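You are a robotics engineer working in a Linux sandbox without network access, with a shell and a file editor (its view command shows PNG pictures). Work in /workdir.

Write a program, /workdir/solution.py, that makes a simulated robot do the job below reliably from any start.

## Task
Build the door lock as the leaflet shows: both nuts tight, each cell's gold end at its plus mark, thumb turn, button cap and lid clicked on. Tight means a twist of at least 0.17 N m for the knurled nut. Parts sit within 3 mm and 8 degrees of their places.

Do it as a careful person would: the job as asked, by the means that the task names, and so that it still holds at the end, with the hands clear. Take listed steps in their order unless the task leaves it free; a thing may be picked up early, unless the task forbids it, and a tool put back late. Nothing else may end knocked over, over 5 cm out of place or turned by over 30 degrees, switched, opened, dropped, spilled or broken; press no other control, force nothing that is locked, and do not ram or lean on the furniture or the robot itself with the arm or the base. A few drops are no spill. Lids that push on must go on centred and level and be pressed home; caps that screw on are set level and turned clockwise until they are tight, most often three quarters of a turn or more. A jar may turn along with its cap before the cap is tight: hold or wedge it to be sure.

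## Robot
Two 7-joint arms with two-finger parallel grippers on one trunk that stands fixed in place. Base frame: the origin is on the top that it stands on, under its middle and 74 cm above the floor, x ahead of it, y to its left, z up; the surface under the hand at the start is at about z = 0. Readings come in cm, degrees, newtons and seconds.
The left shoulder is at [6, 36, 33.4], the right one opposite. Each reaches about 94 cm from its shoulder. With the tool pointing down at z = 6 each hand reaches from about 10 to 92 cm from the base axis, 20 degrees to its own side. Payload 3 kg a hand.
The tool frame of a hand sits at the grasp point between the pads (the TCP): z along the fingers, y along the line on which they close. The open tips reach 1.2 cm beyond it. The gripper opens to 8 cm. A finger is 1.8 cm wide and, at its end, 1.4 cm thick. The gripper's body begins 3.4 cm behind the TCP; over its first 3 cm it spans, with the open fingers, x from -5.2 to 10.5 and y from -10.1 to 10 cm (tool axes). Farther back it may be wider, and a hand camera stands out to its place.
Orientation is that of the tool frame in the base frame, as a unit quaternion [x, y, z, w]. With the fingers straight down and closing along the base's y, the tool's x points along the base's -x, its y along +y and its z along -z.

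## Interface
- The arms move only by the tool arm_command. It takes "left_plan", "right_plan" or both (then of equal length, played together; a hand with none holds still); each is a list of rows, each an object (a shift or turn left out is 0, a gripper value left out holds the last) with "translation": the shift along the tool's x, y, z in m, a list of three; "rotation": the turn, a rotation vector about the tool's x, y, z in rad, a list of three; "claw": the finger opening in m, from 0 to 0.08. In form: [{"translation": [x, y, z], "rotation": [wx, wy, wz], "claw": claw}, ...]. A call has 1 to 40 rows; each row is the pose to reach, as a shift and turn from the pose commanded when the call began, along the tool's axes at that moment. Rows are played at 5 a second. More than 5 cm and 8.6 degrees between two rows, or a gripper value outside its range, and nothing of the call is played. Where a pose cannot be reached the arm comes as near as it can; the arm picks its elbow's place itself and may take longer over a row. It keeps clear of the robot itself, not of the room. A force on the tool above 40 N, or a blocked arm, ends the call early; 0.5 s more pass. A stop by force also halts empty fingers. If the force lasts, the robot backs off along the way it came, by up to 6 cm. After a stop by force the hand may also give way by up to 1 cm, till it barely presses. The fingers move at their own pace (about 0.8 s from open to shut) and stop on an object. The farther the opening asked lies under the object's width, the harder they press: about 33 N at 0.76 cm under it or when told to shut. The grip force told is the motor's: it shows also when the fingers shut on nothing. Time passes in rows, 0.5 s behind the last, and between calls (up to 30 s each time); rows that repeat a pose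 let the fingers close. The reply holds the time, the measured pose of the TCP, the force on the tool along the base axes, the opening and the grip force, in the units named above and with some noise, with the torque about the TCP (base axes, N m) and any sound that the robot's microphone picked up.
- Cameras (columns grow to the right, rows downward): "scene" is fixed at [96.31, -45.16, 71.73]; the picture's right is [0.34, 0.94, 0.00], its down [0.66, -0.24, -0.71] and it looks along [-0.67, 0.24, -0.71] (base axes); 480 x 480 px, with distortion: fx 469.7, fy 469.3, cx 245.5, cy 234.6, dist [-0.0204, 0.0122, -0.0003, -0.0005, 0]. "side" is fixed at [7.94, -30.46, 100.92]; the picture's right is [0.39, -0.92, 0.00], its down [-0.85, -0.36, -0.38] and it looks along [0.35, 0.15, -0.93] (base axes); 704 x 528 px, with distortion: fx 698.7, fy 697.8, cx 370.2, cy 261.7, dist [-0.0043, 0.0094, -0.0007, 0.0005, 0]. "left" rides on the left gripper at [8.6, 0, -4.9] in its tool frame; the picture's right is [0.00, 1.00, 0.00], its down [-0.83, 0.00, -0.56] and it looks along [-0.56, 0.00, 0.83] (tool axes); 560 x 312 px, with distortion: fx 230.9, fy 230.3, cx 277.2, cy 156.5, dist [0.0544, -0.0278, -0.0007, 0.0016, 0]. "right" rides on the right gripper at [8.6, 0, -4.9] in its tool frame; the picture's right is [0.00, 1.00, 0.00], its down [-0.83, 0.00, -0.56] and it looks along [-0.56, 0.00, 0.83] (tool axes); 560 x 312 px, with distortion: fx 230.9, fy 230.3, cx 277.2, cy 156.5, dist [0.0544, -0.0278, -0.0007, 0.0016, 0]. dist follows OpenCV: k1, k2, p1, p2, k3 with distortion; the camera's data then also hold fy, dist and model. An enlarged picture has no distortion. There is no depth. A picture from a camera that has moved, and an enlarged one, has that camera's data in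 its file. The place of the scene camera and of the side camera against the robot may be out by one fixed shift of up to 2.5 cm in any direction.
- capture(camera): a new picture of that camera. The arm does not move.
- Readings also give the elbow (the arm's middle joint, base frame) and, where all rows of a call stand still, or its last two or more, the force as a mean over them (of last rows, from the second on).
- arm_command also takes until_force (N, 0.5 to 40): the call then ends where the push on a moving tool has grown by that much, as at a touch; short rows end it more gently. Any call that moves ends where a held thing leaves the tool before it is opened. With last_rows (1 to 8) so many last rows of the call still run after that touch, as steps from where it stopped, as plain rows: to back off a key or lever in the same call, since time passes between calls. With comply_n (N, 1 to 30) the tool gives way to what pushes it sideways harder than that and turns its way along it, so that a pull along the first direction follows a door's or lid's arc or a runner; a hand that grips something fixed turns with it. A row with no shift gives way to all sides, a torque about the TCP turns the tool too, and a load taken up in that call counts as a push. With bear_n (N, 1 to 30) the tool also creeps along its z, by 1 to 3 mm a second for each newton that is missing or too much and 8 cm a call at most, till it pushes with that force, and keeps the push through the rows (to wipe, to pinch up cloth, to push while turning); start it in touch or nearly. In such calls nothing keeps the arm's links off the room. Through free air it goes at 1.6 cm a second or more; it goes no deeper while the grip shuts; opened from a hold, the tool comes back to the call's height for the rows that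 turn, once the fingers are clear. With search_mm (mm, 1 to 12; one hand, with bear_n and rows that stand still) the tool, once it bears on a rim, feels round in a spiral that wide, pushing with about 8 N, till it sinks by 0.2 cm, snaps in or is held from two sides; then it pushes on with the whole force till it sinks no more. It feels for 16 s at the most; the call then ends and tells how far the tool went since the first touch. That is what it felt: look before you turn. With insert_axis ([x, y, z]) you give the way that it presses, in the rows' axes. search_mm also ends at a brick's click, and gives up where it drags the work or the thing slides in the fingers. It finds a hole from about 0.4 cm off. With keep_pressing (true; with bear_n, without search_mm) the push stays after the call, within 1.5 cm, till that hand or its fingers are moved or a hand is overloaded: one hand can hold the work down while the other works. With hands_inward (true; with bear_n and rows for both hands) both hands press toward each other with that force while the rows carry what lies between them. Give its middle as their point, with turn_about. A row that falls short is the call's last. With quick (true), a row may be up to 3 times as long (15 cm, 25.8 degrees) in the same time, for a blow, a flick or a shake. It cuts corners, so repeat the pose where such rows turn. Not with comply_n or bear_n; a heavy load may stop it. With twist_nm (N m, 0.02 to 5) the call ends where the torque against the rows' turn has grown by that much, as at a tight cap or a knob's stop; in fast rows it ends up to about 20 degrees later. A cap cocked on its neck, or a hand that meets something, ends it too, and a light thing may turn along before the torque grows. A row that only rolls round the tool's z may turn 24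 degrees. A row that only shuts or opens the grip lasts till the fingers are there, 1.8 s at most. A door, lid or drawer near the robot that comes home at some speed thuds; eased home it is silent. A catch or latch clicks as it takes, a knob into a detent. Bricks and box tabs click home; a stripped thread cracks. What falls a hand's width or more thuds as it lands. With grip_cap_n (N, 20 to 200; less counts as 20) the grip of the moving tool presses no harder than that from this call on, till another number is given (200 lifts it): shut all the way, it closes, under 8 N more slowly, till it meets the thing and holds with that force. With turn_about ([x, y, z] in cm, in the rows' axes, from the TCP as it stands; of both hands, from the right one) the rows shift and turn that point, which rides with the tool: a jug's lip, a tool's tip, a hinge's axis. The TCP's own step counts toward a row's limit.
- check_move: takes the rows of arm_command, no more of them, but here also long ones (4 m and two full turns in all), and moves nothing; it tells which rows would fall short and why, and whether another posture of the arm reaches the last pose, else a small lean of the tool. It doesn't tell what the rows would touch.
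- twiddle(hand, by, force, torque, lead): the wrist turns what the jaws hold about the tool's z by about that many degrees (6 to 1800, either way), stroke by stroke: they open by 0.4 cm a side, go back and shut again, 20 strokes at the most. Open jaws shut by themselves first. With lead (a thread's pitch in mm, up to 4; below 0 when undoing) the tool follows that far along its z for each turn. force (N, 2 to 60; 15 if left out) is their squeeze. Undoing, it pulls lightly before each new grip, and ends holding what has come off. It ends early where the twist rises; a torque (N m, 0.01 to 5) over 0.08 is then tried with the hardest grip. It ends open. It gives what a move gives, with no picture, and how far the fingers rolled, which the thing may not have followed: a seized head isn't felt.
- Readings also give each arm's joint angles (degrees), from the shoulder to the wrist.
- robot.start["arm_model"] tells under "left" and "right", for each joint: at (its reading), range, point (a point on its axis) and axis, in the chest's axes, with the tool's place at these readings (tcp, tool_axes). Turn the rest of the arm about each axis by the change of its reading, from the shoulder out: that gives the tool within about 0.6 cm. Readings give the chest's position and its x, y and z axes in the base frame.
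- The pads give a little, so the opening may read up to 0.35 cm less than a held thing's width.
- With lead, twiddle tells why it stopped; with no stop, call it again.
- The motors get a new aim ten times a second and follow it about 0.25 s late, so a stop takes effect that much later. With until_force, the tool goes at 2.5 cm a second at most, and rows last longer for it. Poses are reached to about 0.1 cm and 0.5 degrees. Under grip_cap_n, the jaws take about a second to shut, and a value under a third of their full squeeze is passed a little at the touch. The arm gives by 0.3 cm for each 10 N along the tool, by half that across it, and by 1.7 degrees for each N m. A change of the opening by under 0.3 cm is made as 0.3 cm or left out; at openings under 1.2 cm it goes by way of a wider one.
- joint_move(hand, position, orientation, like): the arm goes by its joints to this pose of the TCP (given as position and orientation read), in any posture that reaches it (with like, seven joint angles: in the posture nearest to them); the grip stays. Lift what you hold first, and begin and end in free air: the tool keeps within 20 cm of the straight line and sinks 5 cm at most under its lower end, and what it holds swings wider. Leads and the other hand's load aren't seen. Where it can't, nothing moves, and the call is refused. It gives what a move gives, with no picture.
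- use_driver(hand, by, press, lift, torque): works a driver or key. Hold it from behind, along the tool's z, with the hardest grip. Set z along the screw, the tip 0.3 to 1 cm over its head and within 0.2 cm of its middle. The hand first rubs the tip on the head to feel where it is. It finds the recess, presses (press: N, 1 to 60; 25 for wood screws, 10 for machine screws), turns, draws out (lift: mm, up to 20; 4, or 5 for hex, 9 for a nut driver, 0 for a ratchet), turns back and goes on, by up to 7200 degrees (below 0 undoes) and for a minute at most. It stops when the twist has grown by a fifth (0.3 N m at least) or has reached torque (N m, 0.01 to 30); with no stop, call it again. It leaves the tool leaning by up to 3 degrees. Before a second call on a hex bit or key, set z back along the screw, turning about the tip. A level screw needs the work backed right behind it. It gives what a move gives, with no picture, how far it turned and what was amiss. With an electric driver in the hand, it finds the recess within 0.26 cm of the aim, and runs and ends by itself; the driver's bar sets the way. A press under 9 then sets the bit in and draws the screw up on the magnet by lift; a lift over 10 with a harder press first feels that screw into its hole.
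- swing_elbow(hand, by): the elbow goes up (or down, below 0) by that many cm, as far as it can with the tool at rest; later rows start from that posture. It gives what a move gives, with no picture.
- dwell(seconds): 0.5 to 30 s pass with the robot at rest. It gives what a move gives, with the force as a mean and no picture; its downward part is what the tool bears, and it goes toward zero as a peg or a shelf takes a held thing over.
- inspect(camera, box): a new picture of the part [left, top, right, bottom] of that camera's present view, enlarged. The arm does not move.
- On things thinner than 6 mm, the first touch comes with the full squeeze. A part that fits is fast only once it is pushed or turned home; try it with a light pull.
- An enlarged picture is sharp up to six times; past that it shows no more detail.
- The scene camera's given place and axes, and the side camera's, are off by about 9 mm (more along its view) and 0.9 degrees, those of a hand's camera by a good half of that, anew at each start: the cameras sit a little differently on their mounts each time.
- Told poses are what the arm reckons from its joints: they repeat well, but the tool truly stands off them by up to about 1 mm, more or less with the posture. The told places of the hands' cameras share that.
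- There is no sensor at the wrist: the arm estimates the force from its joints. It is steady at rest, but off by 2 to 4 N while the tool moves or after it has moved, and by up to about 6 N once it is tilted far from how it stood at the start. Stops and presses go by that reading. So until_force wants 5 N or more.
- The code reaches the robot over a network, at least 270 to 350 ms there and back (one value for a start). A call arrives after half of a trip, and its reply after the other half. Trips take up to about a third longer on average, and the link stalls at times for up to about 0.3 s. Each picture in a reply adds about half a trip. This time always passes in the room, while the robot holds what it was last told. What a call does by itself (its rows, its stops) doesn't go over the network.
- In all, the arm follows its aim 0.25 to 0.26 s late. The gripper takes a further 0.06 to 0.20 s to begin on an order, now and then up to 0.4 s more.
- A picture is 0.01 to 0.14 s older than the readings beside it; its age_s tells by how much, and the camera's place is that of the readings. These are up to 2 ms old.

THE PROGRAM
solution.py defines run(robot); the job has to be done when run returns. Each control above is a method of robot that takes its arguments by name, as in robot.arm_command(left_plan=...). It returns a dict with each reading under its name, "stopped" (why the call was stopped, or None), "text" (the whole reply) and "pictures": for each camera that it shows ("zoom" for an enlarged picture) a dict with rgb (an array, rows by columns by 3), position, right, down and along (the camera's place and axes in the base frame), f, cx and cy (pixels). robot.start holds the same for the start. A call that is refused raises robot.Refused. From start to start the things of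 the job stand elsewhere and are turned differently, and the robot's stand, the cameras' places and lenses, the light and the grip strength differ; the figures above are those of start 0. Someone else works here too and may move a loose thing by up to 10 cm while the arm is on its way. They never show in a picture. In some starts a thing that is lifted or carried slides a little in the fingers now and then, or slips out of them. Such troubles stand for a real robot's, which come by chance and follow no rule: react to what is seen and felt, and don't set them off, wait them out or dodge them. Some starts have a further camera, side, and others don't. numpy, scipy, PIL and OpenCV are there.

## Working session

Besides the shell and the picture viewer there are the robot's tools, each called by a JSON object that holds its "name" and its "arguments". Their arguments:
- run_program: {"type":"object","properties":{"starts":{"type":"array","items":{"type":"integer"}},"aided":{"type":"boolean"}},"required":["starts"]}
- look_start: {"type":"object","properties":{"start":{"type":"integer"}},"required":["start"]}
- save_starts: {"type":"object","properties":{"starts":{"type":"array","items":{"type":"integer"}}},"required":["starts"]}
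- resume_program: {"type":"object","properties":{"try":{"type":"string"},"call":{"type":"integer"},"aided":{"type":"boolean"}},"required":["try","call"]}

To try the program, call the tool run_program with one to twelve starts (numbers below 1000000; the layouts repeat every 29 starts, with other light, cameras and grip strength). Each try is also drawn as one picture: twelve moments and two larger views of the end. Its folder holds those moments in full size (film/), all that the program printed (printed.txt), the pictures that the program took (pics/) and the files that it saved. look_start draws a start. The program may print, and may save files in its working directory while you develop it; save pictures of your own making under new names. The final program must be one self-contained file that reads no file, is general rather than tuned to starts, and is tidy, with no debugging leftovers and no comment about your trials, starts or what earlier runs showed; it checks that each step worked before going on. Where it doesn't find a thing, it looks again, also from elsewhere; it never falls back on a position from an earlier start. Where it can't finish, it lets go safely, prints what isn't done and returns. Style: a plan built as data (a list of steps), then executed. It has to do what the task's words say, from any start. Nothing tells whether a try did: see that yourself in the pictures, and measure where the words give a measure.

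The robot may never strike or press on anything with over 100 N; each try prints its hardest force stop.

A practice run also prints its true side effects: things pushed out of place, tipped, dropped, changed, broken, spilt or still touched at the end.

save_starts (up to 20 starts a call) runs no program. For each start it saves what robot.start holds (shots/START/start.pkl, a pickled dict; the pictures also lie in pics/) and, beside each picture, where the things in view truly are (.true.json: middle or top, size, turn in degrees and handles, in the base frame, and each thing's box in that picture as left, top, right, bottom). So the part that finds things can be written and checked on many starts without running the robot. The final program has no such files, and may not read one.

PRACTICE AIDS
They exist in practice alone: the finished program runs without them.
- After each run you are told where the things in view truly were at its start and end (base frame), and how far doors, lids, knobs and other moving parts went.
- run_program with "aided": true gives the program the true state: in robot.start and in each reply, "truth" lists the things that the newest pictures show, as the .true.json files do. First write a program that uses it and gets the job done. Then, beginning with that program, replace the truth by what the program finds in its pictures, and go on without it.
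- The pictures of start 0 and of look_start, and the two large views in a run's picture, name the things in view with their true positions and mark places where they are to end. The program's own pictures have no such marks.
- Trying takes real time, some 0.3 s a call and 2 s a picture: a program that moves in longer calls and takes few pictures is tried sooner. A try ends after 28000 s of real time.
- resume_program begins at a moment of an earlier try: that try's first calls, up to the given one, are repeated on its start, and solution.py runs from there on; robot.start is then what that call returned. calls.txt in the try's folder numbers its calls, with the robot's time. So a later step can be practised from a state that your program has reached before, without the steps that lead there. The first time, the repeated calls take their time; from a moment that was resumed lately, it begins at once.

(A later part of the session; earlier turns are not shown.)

View /workdir/view/b.png

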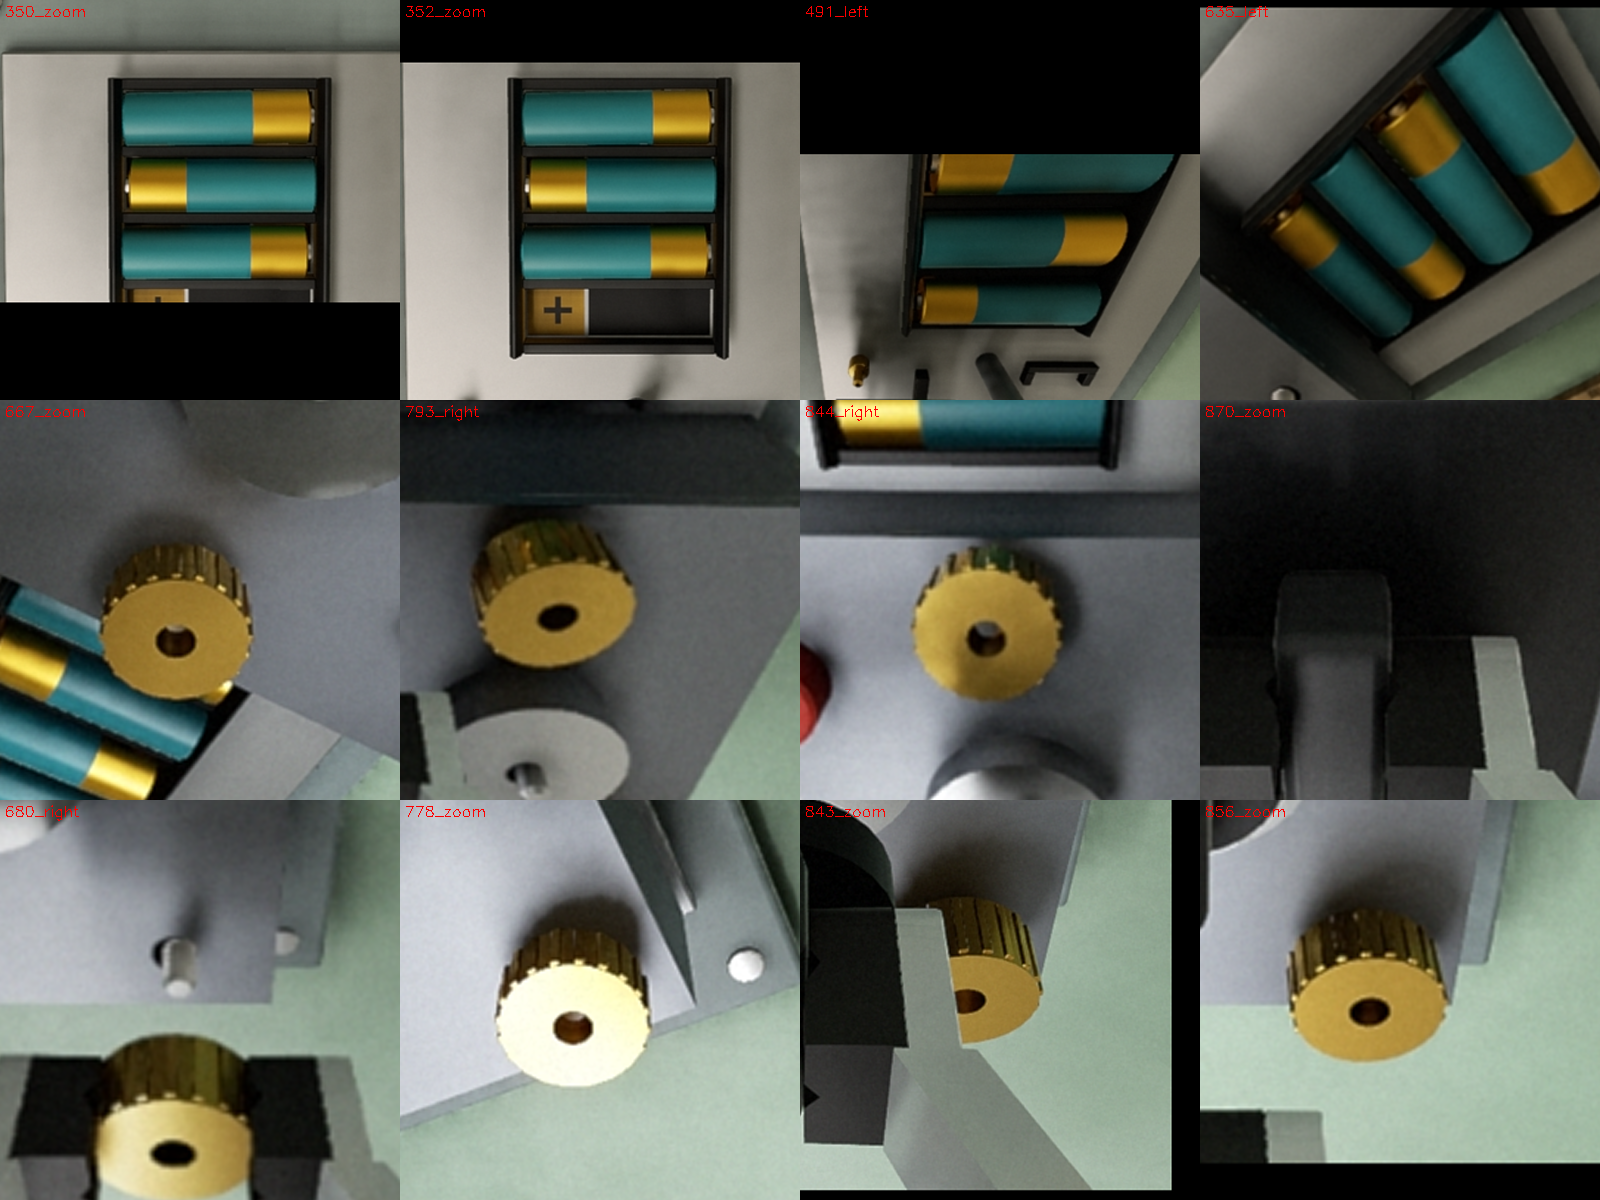

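View /workdir/view/c.png

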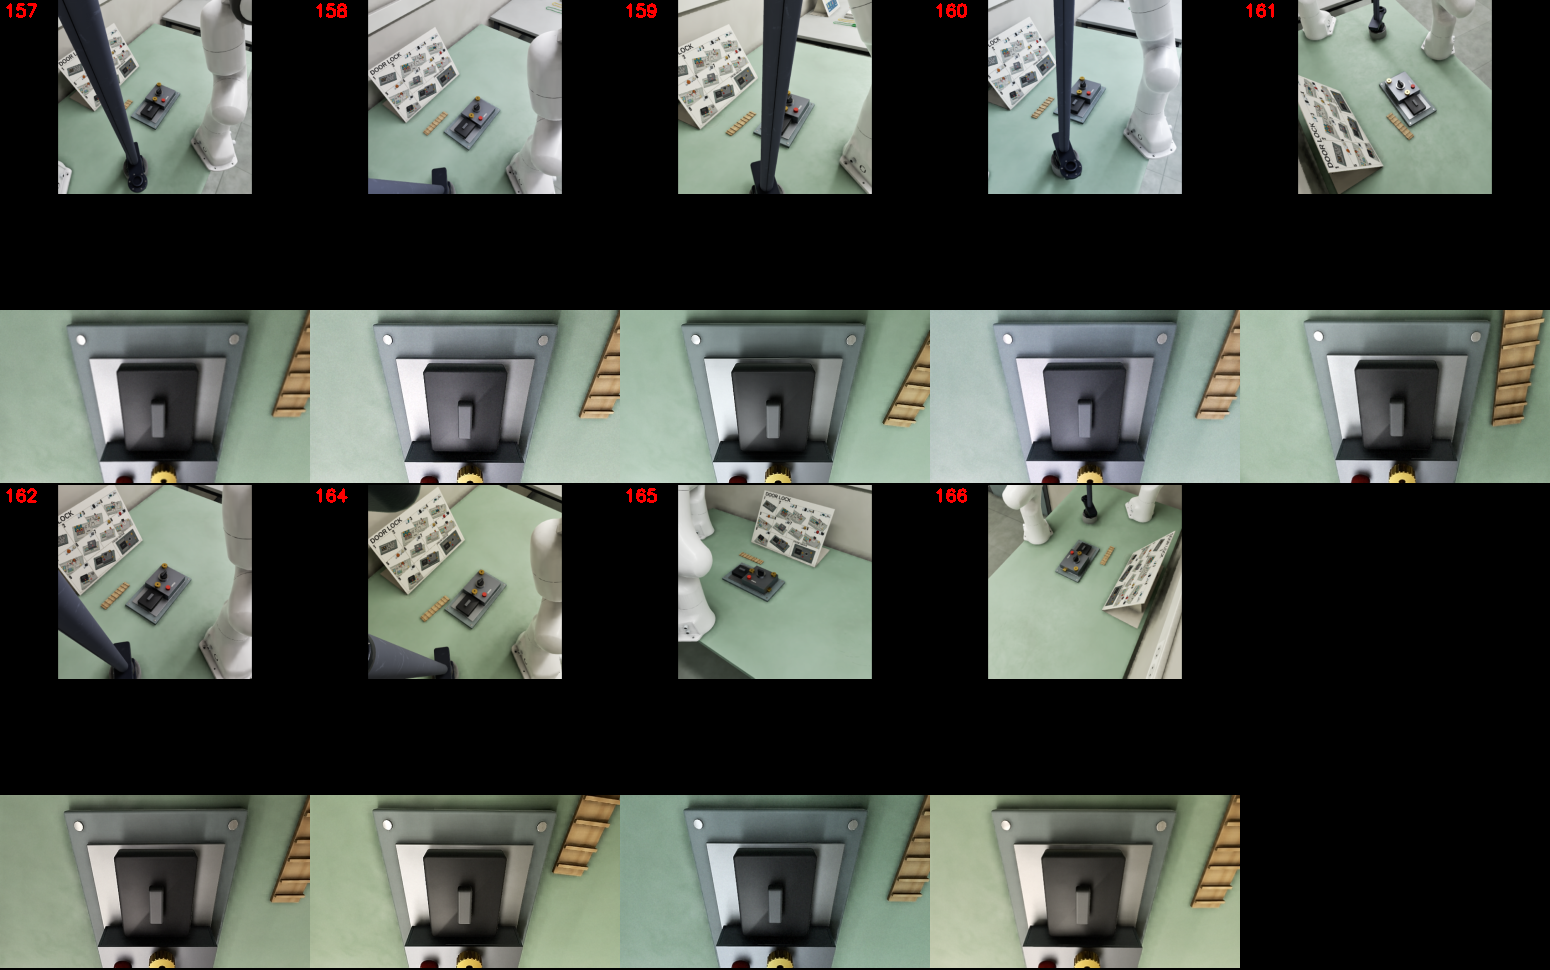

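```bash
cd /workdir; ls -lt | head -50; wc solution.py; cmp solution.py final_v6.py && echo same
```

```text
total 4788
drwxr-xr-x 242 agent agent   12288 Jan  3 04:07 runs
-rw-r--r--   1 agent agent    1310 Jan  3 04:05 t_156.py
-rw-r--r--   1 agent agent  131403 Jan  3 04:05 final_v6.py
-rw-r--r--   1 agent agent  131403 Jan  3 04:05 solution.py
drwxr-xr-x   2 agent agent    4096 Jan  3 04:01 src_v11
drwxr-xr-x   2 agent agent    4096 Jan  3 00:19 exp
-rw-r--r--   1 agent agent  130927 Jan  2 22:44 final_v5.py
-rw-r--r--   1 agent agent  130927 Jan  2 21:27 final_v4.py
drwxr-xr-x   2 agent agent    4096 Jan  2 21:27 src_v10
-rw-r--r--   1 agent agent     521 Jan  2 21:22 where.py
-rw-r--r--   1 agent agent  130488 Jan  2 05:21 final_v3.py
-rw-r--r--   1 agent agent    1761 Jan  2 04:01 polar.py
-rw-r--r--   1 agent agent  130269 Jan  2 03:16 final_v2.py
-rw-r--r--   1 agent agent    1251 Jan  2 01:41 near.py
-rw-r--r--   1 agent agent  129448 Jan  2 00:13 final_v1.py
drwxr-xr-x   2 agent agent    4096 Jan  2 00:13 src
-rw-r--r--   1 agent agent    2434 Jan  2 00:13 final.py
drwxr-xr-x   2 agent agent    4096 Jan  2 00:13 src_v9
-rw-r--r--   1 agent agent     236 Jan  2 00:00 o1.txt
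-rw-r--r--   1 agent agent     797 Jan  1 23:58 t_hand.py
-rw-r--r--   1 agent agent     270 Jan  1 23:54 o2.txt
-rw-r--r--   1 agent agent    2016 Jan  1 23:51 t_id2.py
-rw-r--r--   1 agent agent     635 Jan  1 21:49 t_p7.py
drwxr-xr-x   2 agent agent    4096 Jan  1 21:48 src_v8
-rw-r--r--   1 agent agent     773 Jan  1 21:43 t_gap.py
-rw-r--r--   1 agent agent    1496 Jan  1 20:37 summ.py
-rw-r--r--   1 agent agent     380 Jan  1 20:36 t_loc.py
-rw-r--r--   1 agent agent    1054 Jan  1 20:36 p4.py
-rw-r--r--   1 agent agent     809 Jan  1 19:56 t_p6.py
-rw-r--r--   1 agent agent     617 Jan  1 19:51 t_p5.py
-rw-r--r--   1 agent agent     583 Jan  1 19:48 p3.py
-rw-r--r--   1 agent agent     594 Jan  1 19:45 t_p4.py
-rw-r--r--   1 agent agent    2799 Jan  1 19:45 p2.py
-rw-r--r--   1 agent agent    4845 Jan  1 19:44 p1.py
drwxr-xr-x   2 agent agent    4096 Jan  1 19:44 src_v7
-rw-r--r--   1 agent agent    1237 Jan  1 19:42 t_host2.py
-rw-r--r--   1 agent agent     797 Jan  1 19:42 t_host.py
-rw-r--r--   1 agent agent    1394 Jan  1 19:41 t_bias.py
-rw-r--r--   1 agent agent    1400 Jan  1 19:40 t_err.py
-rw-r--r--   1 agent agent     991 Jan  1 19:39 t_met.py
-rw-r--r--   1 agent agent     463 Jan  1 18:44 smoke.py
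-rw-r--r--   1 agent agent       0 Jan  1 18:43 trace.txt
-rw-r--r--   1 agent agent     278 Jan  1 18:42 e4.py
-rw-r--r--   1 agent agent    1388 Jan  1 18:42 e3.py
-rw-r--r--   1 agent agent     601 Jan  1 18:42 t_tip.py
drwxr-xr-x   2 agent agent    4096 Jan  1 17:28 view
drwxr-xr-x   2 agent agent    4096 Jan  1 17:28 src_v6
drwxr-xr-x   2 agent agent    4096 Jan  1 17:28 src_v5
  2592  16428 131403 solution.py
same
```

```bash
cd /workdir; sed -n 1,420p solution.py
```

```text
"""Builds the door lock of the leaflet with two arms and their hand cameras.

Lengths are in cm and angles in degrees unless a name says otherwise. A pose is a 4 x 4 matrix.
"""
import itertools
from collections import Counter
from contextlib import suppress
from dataclasses import dataclass, replace
from functools import cache, cached_property, partial

import cv2
import numpy as np
from scipy import ndimage
from scipy.spatial import ConvexHull
from scipy.spatial.distance import cdist
from scipy.spatial.transform import Rotation


# ---------------------------------------------------------------- poses

def pose(xyz=(0, 0, 0), yaw=0.0):
    """A shift and a turn about z."""
    c, s = np.cos(np.radians(yaw)), np.sin(np.radians(yaw))
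    return np.array([[c, -s, 0, xyz[0]], [s, c, 0, xyz[1]], [0, 0, 1, xyz[2]], [0, 0, 0, 1.0]])


def shift(x=0.0, y=0.0, z=0.0):
    return pose((x, y, z))


def twist(v):
    """The pose given by three shifts and a rotation vector."""
    T = pose(v[:3])
    T[:3, :3] = cv2.Rodrigues(np.radians(np.array(v[3:6], float)))[0]
    return T


def turn(x=0.0, y=0.0, z=0.0):
    return twist([0, 0, 0, x, y, z])


def untwist(T):
    return np.r_[T[:3, 3], Rotation.from_matrix(T[:3, :3]).as_rotvec(degrees=True)]


def inv(T):
    out = np.eye(4)
    out[:3, :3] = T[:3, :3].T
    out[:3, 3] = -T[:3, :3].T @ T[:3, 3]
    return out


def apply(T, points):
    return np.asarray(points, float) @ T[:3, :3].T + T[:3, 3]


def yaw_of(T):
    return np.degrees(np.arctan2(T[1, 0], T[0, 0]))


def tilt_of(T):
    return np.degrees(np.arccos(np.clip(T[2, 2], -1, 1)))


def wrap(angle, period=360.0):
    return (angle + period / 2) % period - period / 2


def norm(v, axis=-1):
    return np.sqrt(np.sum(np.square(v), axis=axis))


# ---------------------------------------------------------------- shapes

class Solid:
    """A convex piece of one colour. A flat one is a mark on a face that looks along `facing`.

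    The outline of a piece that is not `sharp` does not show as a clean edge.
    """

    def __init__(self, points, colour, facing=None, sharp=True):
        self.points = np.array(points, float)
        self.colour, self.sharp = colour, sharp
        self.facing = None if facing is None else np.array(facing, float)
        self._planes = None

    @property
    def planes(self):
        if self._planes is None:
            self._planes = np.unique(ConvexHull(self.points).equations.round(5), axis=0)
        return self._planes

    def moved(self, T):
        facing = None if self.facing is None else T[:3, :3] @ self.facing
        out = Solid(apply(T, self.points), self.colour, facing, self.sharp)
        if facing is None:
            out._planes = self.planes @ inv(T)
        return out

    def skin(self, spacing):
        """Points on the surface, about `spacing` apart."""
        found = []
        for a, b, c in self.points[ConvexHull(self.points).simplices]:
            n = int(max(norm(b - a), norm(c - a)) / spacing * 1.5) + 1
            u, v = np.nonzero(np.add.outer(np.arange(n + 1), np.arange(n + 1)) <= n)
            found.append(a + np.outer(u / n, b - a) + np.outer(v / n, c - a))
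        found = np.vstack(found)
        found = found[np.argsort(-norm(found - self.points.mean(0)))]
        return found[np.unique(np.round(found / spacing), axis=0, return_index=True)[1]]


def circle(x, y, z, r, n=28):
    a = np.arange(n) * 2 * np.pi / n
    r = r * (1 + (np.pi / n) ** 2 / 3)
    return np.c_[x + r * np.cos(a), y + r * np.sin(a), np.full(n, z, float)]


def block(x, y, z, colour, bevel=0.0):
    """A box between the limits x, y and z, with its edges rounded by `bevel`."""
    inner = np.array(list(itertools.product(*[(lo + bevel, hi - bevel) for lo, hi in (x, y, z)])))
    if not bevel:
        return Solid(inner, colour)
    out = np.sign(inner - inner.mean(0))
    ways = np.array([w for w in itertools.product((0, 1), repeat=3) if any(w)], float)
    ways /= norm(ways)[:, None]
    return Solid((inner[:, None] + bevel * out[:, None] * ways).reshape(-1, 3), colour)


def rod(x, y, z, r, colour, bevel=0.0):
    """An upright cylinder between the heights z, with its top edge cut by `bevel`."""
    rings = [circle(x, y, z[0], r), circle(x, y, z[1] - bevel, r)]
    return Solid(np.vstack(rings + ([circle(x, y, z[1], r - bevel)] if bevel else [])), colour)


def disc(x, y, z, r, colour):
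    return Solid(circle(x, y, z, r), colour, (0, 0, 1))


def patch(x, y, z, colour, sharp=True):
    return Solid([(u, v, z) for u in x for v in y], colour, (0, 0, 1), sharp)


def placed(solids, T):
    return [s.moved(T) for s in solids]


def depth_in(points, solids):
    """How deep each point lies in any of the solids; below 0 outside."""
    return np.max([np.full(len(points), -np.inf)] + [-(points @ s.planes[:, :3].T + s.planes[:, 3]).max(1)
                                                     for s in solids if s.facing is None], axis=0)


def blocked(eye, points, solids):
    """Which of the points are hidden from the eye by any of the solids."""
    rays = points - eye
    lengths = norm(rays)
    hidden = np.zeros(len(points), bool)
    for s in solids:
        if s.facing is not None:
            continue
        middle = s.points.mean(0) - eye
        reach = np.max(norm(s.points - eye - middle))
        near = np.flatnonzero((middle @ middle - (rays @ middle / lengths) ** 2 < reach ** 2) & ~hidden)
        if len(near):
            rate = rays[near] @ s.planes[:, :3].T
            gap = -(s.planes[:, :3] @ eye + s.planes[:, 3] + 0.008)
            t = gap / np.where(np.abs(rate) < 1e-9, 1e-9, rate)
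            enter = np.where(rate < -1e-9, t, 0).max(1)
            hidden[near] = enter < np.where(rate < -1e-9, 1, t).min(1).clip(None, 1)
    return hidden


# ---------------------------------------------------------------- pictures

class Picture:
    """A picture with the model of its camera. `at` is the camera's pose: x right, y down, z ahead.

    A hand's picture also knows the pose of the tool.
    """

    def __init__(self, data):
        self.rgb = data['rgb']
        self.height, self.width = self.rgb.shape[:2]
        self.focal = np.array([data['f'], data.get('fy', data['f'])], float)
        self.centre = np.array([data['cx'], data['cy']], float)
        self.dist = np.array(data.get('dist', np.zeros(5)), float)
        self.told = pose(data['position'])
        axes = np.column_stack([data['right'], data['down'], data['along']])
        self.told[:3, :3] = Rotation.from_matrix(axes).as_matrix()
        self.at, self.tool = self.told, None
        self.shades = {}
        self.known = np.zeros((self.height, self.width), np.float32)

    @cached_property
    def light(self):
        """The picture in linear light, in which blur leaves an edge in its place."""
        return cv2.GaussianBlur((self.rgb.astype(np.float32) / 255) ** 2.2, (0, 0), 0.7)

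    def pixels(self, local):
        """Where points in the camera's own frame show."""
        xy = local[..., :2] / np.maximum(local[..., 2:], 1e-2)
        if self.dist.any():
            k1, k2, p1, p2, _ = self.dist
            x, y = xy[..., 0].clip(-3, 3), xy[..., 1].clip(-3, 3)
            r2 = np.minimum(x * x + y * y, 2.3)
            gain = 1 + k1 * r2 + k2 * r2 * r2
            xy = np.stack([x * gain + 2 * p1 * x * y + p2 * (r2 + 2 * x * x),
                           y * gain + 2 * p2 * x * y + p1 * (r2 + 2 * y * y)], -1)
        return xy * self.focal + self.centre - 0.5

    def project(self, points):
        return self.pixels(apply(inv(self.at), points))

    def inside(self, uv, border=0):
        return np.all((uv >= border) & (uv <= [self.width - 1 - border, self.height - 1 - border]), axis=-1)

    def account_for(self, solids):
        """Marks the pixels that these solids cover as `known`."""
        for solid in solids:
            local = apply(inv(self.at), solid.points)
            if local[:, 2].min() > 1:
                cv2.fillConvexPoly(self.known, cv2.convexHull(np.rint(self.pixels(local)).astype(np.int32)), 1)


def tone(light):
    """Brightness with the dark tones spread, for judging contrast."""
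    return np.sqrt(255 * light ** (1 / 2.2) + 12)


def sample(image, uv):
    return cv2.remap(image, uv[..., 0].astype(np.float32), uv[..., 1].astype(np.float32), cv2.INTER_LINEAR,
                     borderMode=cv2.BORDER_REPLICATE)


# ---------------------------------------------------------------- the arms
# Joint angles are kept in the right arm's sense; the left arm reads its roll joints the other way.

HANDS = ('left', 'right')
OTHER = {'left': 'right', 'right': 'left'}
SHOULDER = {'left': np.array([6.0, 36.0, 33.4]), 'right': np.array([6.0, -36.0, 33.4])}
SENSE = {'left': np.array([-1, 1, -1, 1, -1, 1, -1.0]), 'right': np.ones(7)}
MIRROR = {'left': np.array([1, -1, 1.0]), 'right': np.ones(3)}
JOINT_RANGE = np.array([[-164, 164], [-99, 99], [-164, 164], [6, 174], [-164, 164], [-33, 179], [-209, 119.0]])
LIMITS = {h: np.sort(JOINT_RANGE * SENSE[h][:, None], axis=1) for h in HANDS}
LINKS = np.array([[0, 0, 0], [0, 0, 0], [0, 0, 31.6], [8.25, 0, 0], [-8.25, 0, 38.4], [0, 0, 0], [-8.8, 0, 0]])
AXES = (2, 1, 2, 1, 2, 1, 2)
TOOL_LENGTH = 20.7
POINTING_DOWN = turn(y=180)
MOUNT = shift(8.6, 0, -4.9) @ turn(y=-34.2) @ turn(z=90)
TIP = 1.2
EMPTY_HAND = 4.0
CLEAR_HEIGHT = 14.0

# Spheres (x, y, z, radius) that cover each link in its own frame; the last list is in the tool frame.
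LINK_SPHERES = [
    [(0, -7.3, 0, 5.8), (0, -3, 0, 5.8), (0, -4, -7, 5.6), (0, -1, -12.5, 5.6), (0, 0, -17, 5.8)],
    [(0, 7.3, 0, 5.8), (0, 3, 0, 5.8), (0, 4, 7, 5.6), (0, 1, 12.5, 5.6), (0, 0, 17, 5.8)],
    [(0, 0, -10, 5.8), (3, 2, -4.5, 5.8), (8.25, 6, 0, 5.5), (8.25, 2, 0, 5.7)],
    [(0, -2, 0, 5.7), (0, -6, 0, 5.5), (-5.2, -2, 4.5, 5.8), (-8.25, 0, 10, 5.8)],
    [(0, 0, -23, 5.8), (0, 3, -18.5, 5.3), (0, 6.5, -14, 3.8), (0, 8.3, -10, 3.5), (0, 9.3, -6, 3.7),
     (0, 8.3, 0, 5), (0, 4.5, 0, 5.2)],
    [(0, -0.8, 0, 5.2), (-4.5, 0, -0.5, 5.2), (-8.8, 0, -4, 5), (-8.8, 0, 1, 5)],
    [(0, 0, -13, 5.1), (0, -6, -12.3, 3.4), (0, 0, -7, 3.5), (0, 4, -6.7, 3.3), (0, -4, -6.7, 3.3),
     (0, 7.2, -6.3, 3.1), (0, -7.2, -6.3, 3.1), (0, 7.2, -9.5, 3.1), (0, -7.2, -9.5, 3.1),
     (-3, 0, -6, 2.3), (-3, 0, -9, 2.3), (5.3, 0, -8, 1.5), (8.5, 0, -5.9, 2.3)],
]
SPHERE_LINK = np.concatenate([[k] * len(s) for k, s in enumerate(LINK_SPHERES)])
SPHERES = np.vstack(LINK_SPHERES)
SPHERES[SPHERE_LINK == 6, 2] += TOOL_LENGTH
FOOT_SPHERES = np.array([(0, 0, 10, 5.9), (0.3, 0, 3, 7.2), (-6, 0, 5, 7.5), (-3, 5, -1, 5), (-3, -5, -1, 5),
                         (-10.5, 4.5, 0, 5.8), (-10.5, -4.5, 0, 5.8)])
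# The robot keeps a margin between its arms, and stays out of a cylinder (radius, height) round each foot.
OWN_MARGIN = 2.2
FOOT_ZONE = (10.1, 13.9)
MAST_SPHERES = np.array([(0, 0, 2.5, 5.6), (3, 0, 9.5, 4.4), (-2, 0, 9.5, 4.4), (-7, 0, 9.5, 4.4)]
                        + [(0.23 * (12 - z), 0, z, 2.8) for z in np.arange(14, 76, 3.5)] + [(-17, 0, 85, 13)])
STAND_SPHERES = np.vstack([MAST_SPHERES] + [FOOT_SPHERES + [*SHOULDER[h][:2], 0, 0] for h in HANDS])


def rotations(axis, angles):
    """Rotation matrices about y (axis 1) or z (axis 2)."""
    c, s = np.cos(np.radians(angles)), np.sin(np.radians(angles))
    R = np.zeros(np.shape(angles) + (3, 3))
    i, j = (2, 0) if axis == 1 else (0, 1)
    R[..., axis, axis], R[..., i, i], R[..., j, j], R[..., j, i], R[..., i, j] = 1, c, c, s, -s
    return R


def link_frames(hand, q):
    """Axes (n, 7, 3, 3) and origins (n, 7, 3) of the links for postures q (n, 7)."""
    R, p = np.eye(3), np.tile(SHOULDER[hand], (len(q), 1))
    axes, origins = [], []
    for k in range(7):
        p = p + R @ LINKS[k]
        R = R @ rotations(AXES[k], q[:, k])
        axes.append(R)
        origins.append(p)
    return np.stack(axes, 1), np.stack(origins, 1)


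def tool_pose(hand, q):
    R, p = link_frames(hand, np.array([q]))
    T = pose(p[0, 6] + TOOL_LENGTH * R[0, 6, :, 2])
    T[:3, :3] = R[0, 6]
    return T


def tool_points(hand, q):
    R, p = link_frames(hand, q)
    return p[:, 6] + TOOL_LENGTH * R[:, 6, :, 2]


def tool_at(xyz, yaw=0.0, lean=0.0):
    """The tool pointing down, camera behind it as seen along `yaw`, tips leant toward the camera's side."""
    return pose(xyz, yaw) @ POINTING_DOWN @ turn(y=lean)


def postures(hand, T, step=4.0):
    """All postures that give this tool pose, for rolls of the last joint `step` apart."""
    q7 = np.tile(np.arange(*LIMITS[hand][6], step), 2)
    branch = np.repeat([1, -1], len(q7) // 2)
    R6 = T[:3, :3] @ rotations(2, -q7)
    back = SHOULDER[hand] - (apply(T, [0, 0, -TOOL_LENGTH]) - R6 @ LINKS[6])
    upper, fore = LINKS[2] + LINKS[3], LINKS[4]
    with np.errstate(invalid='ignore'):
        bend = np.arccos((norm(back) ** 2 - upper @ upper - fore @ fore) / (2 * norm(upper) * norm(fore)))
        q4 = np.degrees(bend + np.arctan2(upper[0], upper[2]) - np.arctan2(fore[0], fore[2]))
        v4 = -(rotations(1, -q4) @ upper + fore)
        v6 = np.einsum('nji,nj->ni', R6, back)
        q6 = np.degrees(branch * np.arccos(v4[:, 2] / np.hypot(v6[:, 0], v6[:, 2])) - np.arctan2(v6[:, 0], v6[:, 2]))
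    v5 = np.einsum('nij,nj->ni', rotations(1, q6), v6)
    q5 = np.degrees(np.arctan2(0, v4[:, 0]) - np.arctan2(v5[:, 1], v5[:, 0]))
    R3 = R6 @ rotations(1, -q6) @ rotations(2, -q5) @ rotations(1, -q4)
    q1 = np.degrees(np.arctan2(R3[:, 1, 2], R3[:, 0, 2]))
    q2 = np.degrees(np.arccos(R3[:, 2, 2].clip(-1, 1)))
    q3 = np.degrees(np.arctan2(R3[:, 2, 1], -R3[:, 2, 0]))
    q = np.vstack([np.c_[wrap(np.c_[q1 + flip, sign * q2, q3 + flip, q4, q5, q6]), q7]
                   for sign, flip in ((1, 0), (-1, 180))])
    return q[limit_room(hand, q) > 0]


def limit_room(hand, q):
    return np.minimum(q - LIMITS[hand][:, 0], LIMITS[hand][:, 1] - q).min(-1)


def follow(hand, q, T, steps=4):
    """The postures through which the least joint motion takes the tool straight to T."""
    start = tool_pose(hand, q)
    path = [np.array(q, float)]
    for k in range(1, steps + 1):
        goal, q = between(start, T, k / steps), path[-1].copy()
        for _ in range(3):
            R, p = (a[0] for a in link_frames(hand, q[None]))
            tcp = p[6] + TOOL_LENGTH * R[6, :, 2]
            axes = R[np.arange(7), :, AXES]
            J = np.c_[np.cross(axes, tcp - p), 30 * axes].T
            miss = np.r_[goal[:3, 3] - tcp, 30 * cv2.Rodrigues(goal[:3, :3] @ R[6].T)[0][:, 0]]
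            q += np.degrees(J.T @ np.linalg.solve(J @ J.T + 0.01 * np.eye(6), miss))
        path.append(q)


def between(A, B, share):
    return A @ twist(untwist(inv(A) @ B) * share)


def sphere_centres(hand, q):
    R, p = link_frames(hand, q)
    return np.einsum('nkij,kj->nki', R[:, SPHERE_LINK], SPHERES[:, :3] * MIRROR[hand]) + p[:, SPHERE_LINK]


# ---------------------------------------------------------------- moving clear of things

class Trouble(Exception):
    """A step did not work; the program may try it again."""


class Impasse(Exception):
    """The job cannot be brought any further."""


class Refusal(Trouble):
    """The robot would not do a call."""


class Snag(Trouble):
    """Something is in a hand's way."""


class Shortfall(Snag):
    """An arm cannot go as far as it was sent."""


# What may end one try at a step: trouble with the work, or a view or posture that the numerics cannot handle.
SETBACKS = (Trouble, ArithmeticError, LookupError, ValueError, RuntimeError, cv2.error)
SELF_PAIRS = np.array([(i, j) for i, j in itertools.combinations(range(len(SPHERES)), 2)
                       if SPHERE_LINK[j] - SPHERE_LINK[i] >= 4
                       or SPHERE_LINK[i] == 4 and SPHERE_LINK[j] == 6 and SPHERES[i, 2] < -5])
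GENTLE = 0.6
JOINT_WEIGHT = np.array([1, 1, 1, 1, 0.6, 0.6, 0.35])
FOLDS = ((-44, 140), (-30, 125), (-35, 105), (-20, 85), (-25, 75))


def folded(way, shoulder, elbow):
    """An arm drawn in toward its own foot, with the tool pointing down."""
    return np.array([way, shoulder, 0, elbow, 0, 180 - shoulder - elbow, 0.0])


class Room:
    """What the links must keep clear of: the robot itself, the table, walls and tall things.

    The robot stops short of itself unasked, so where there is no other way that margin may be cut by `daring`.
    """

    def __init__(self):
        self.walls = np.zeros((0, 4))
        self.tall, self.daring = [], 0.0
        self.posture, self.parked = {}, {}
        self.refused = {hand: [] for hand in HANDS}
        self.random = np.random.default_rng(0)
```

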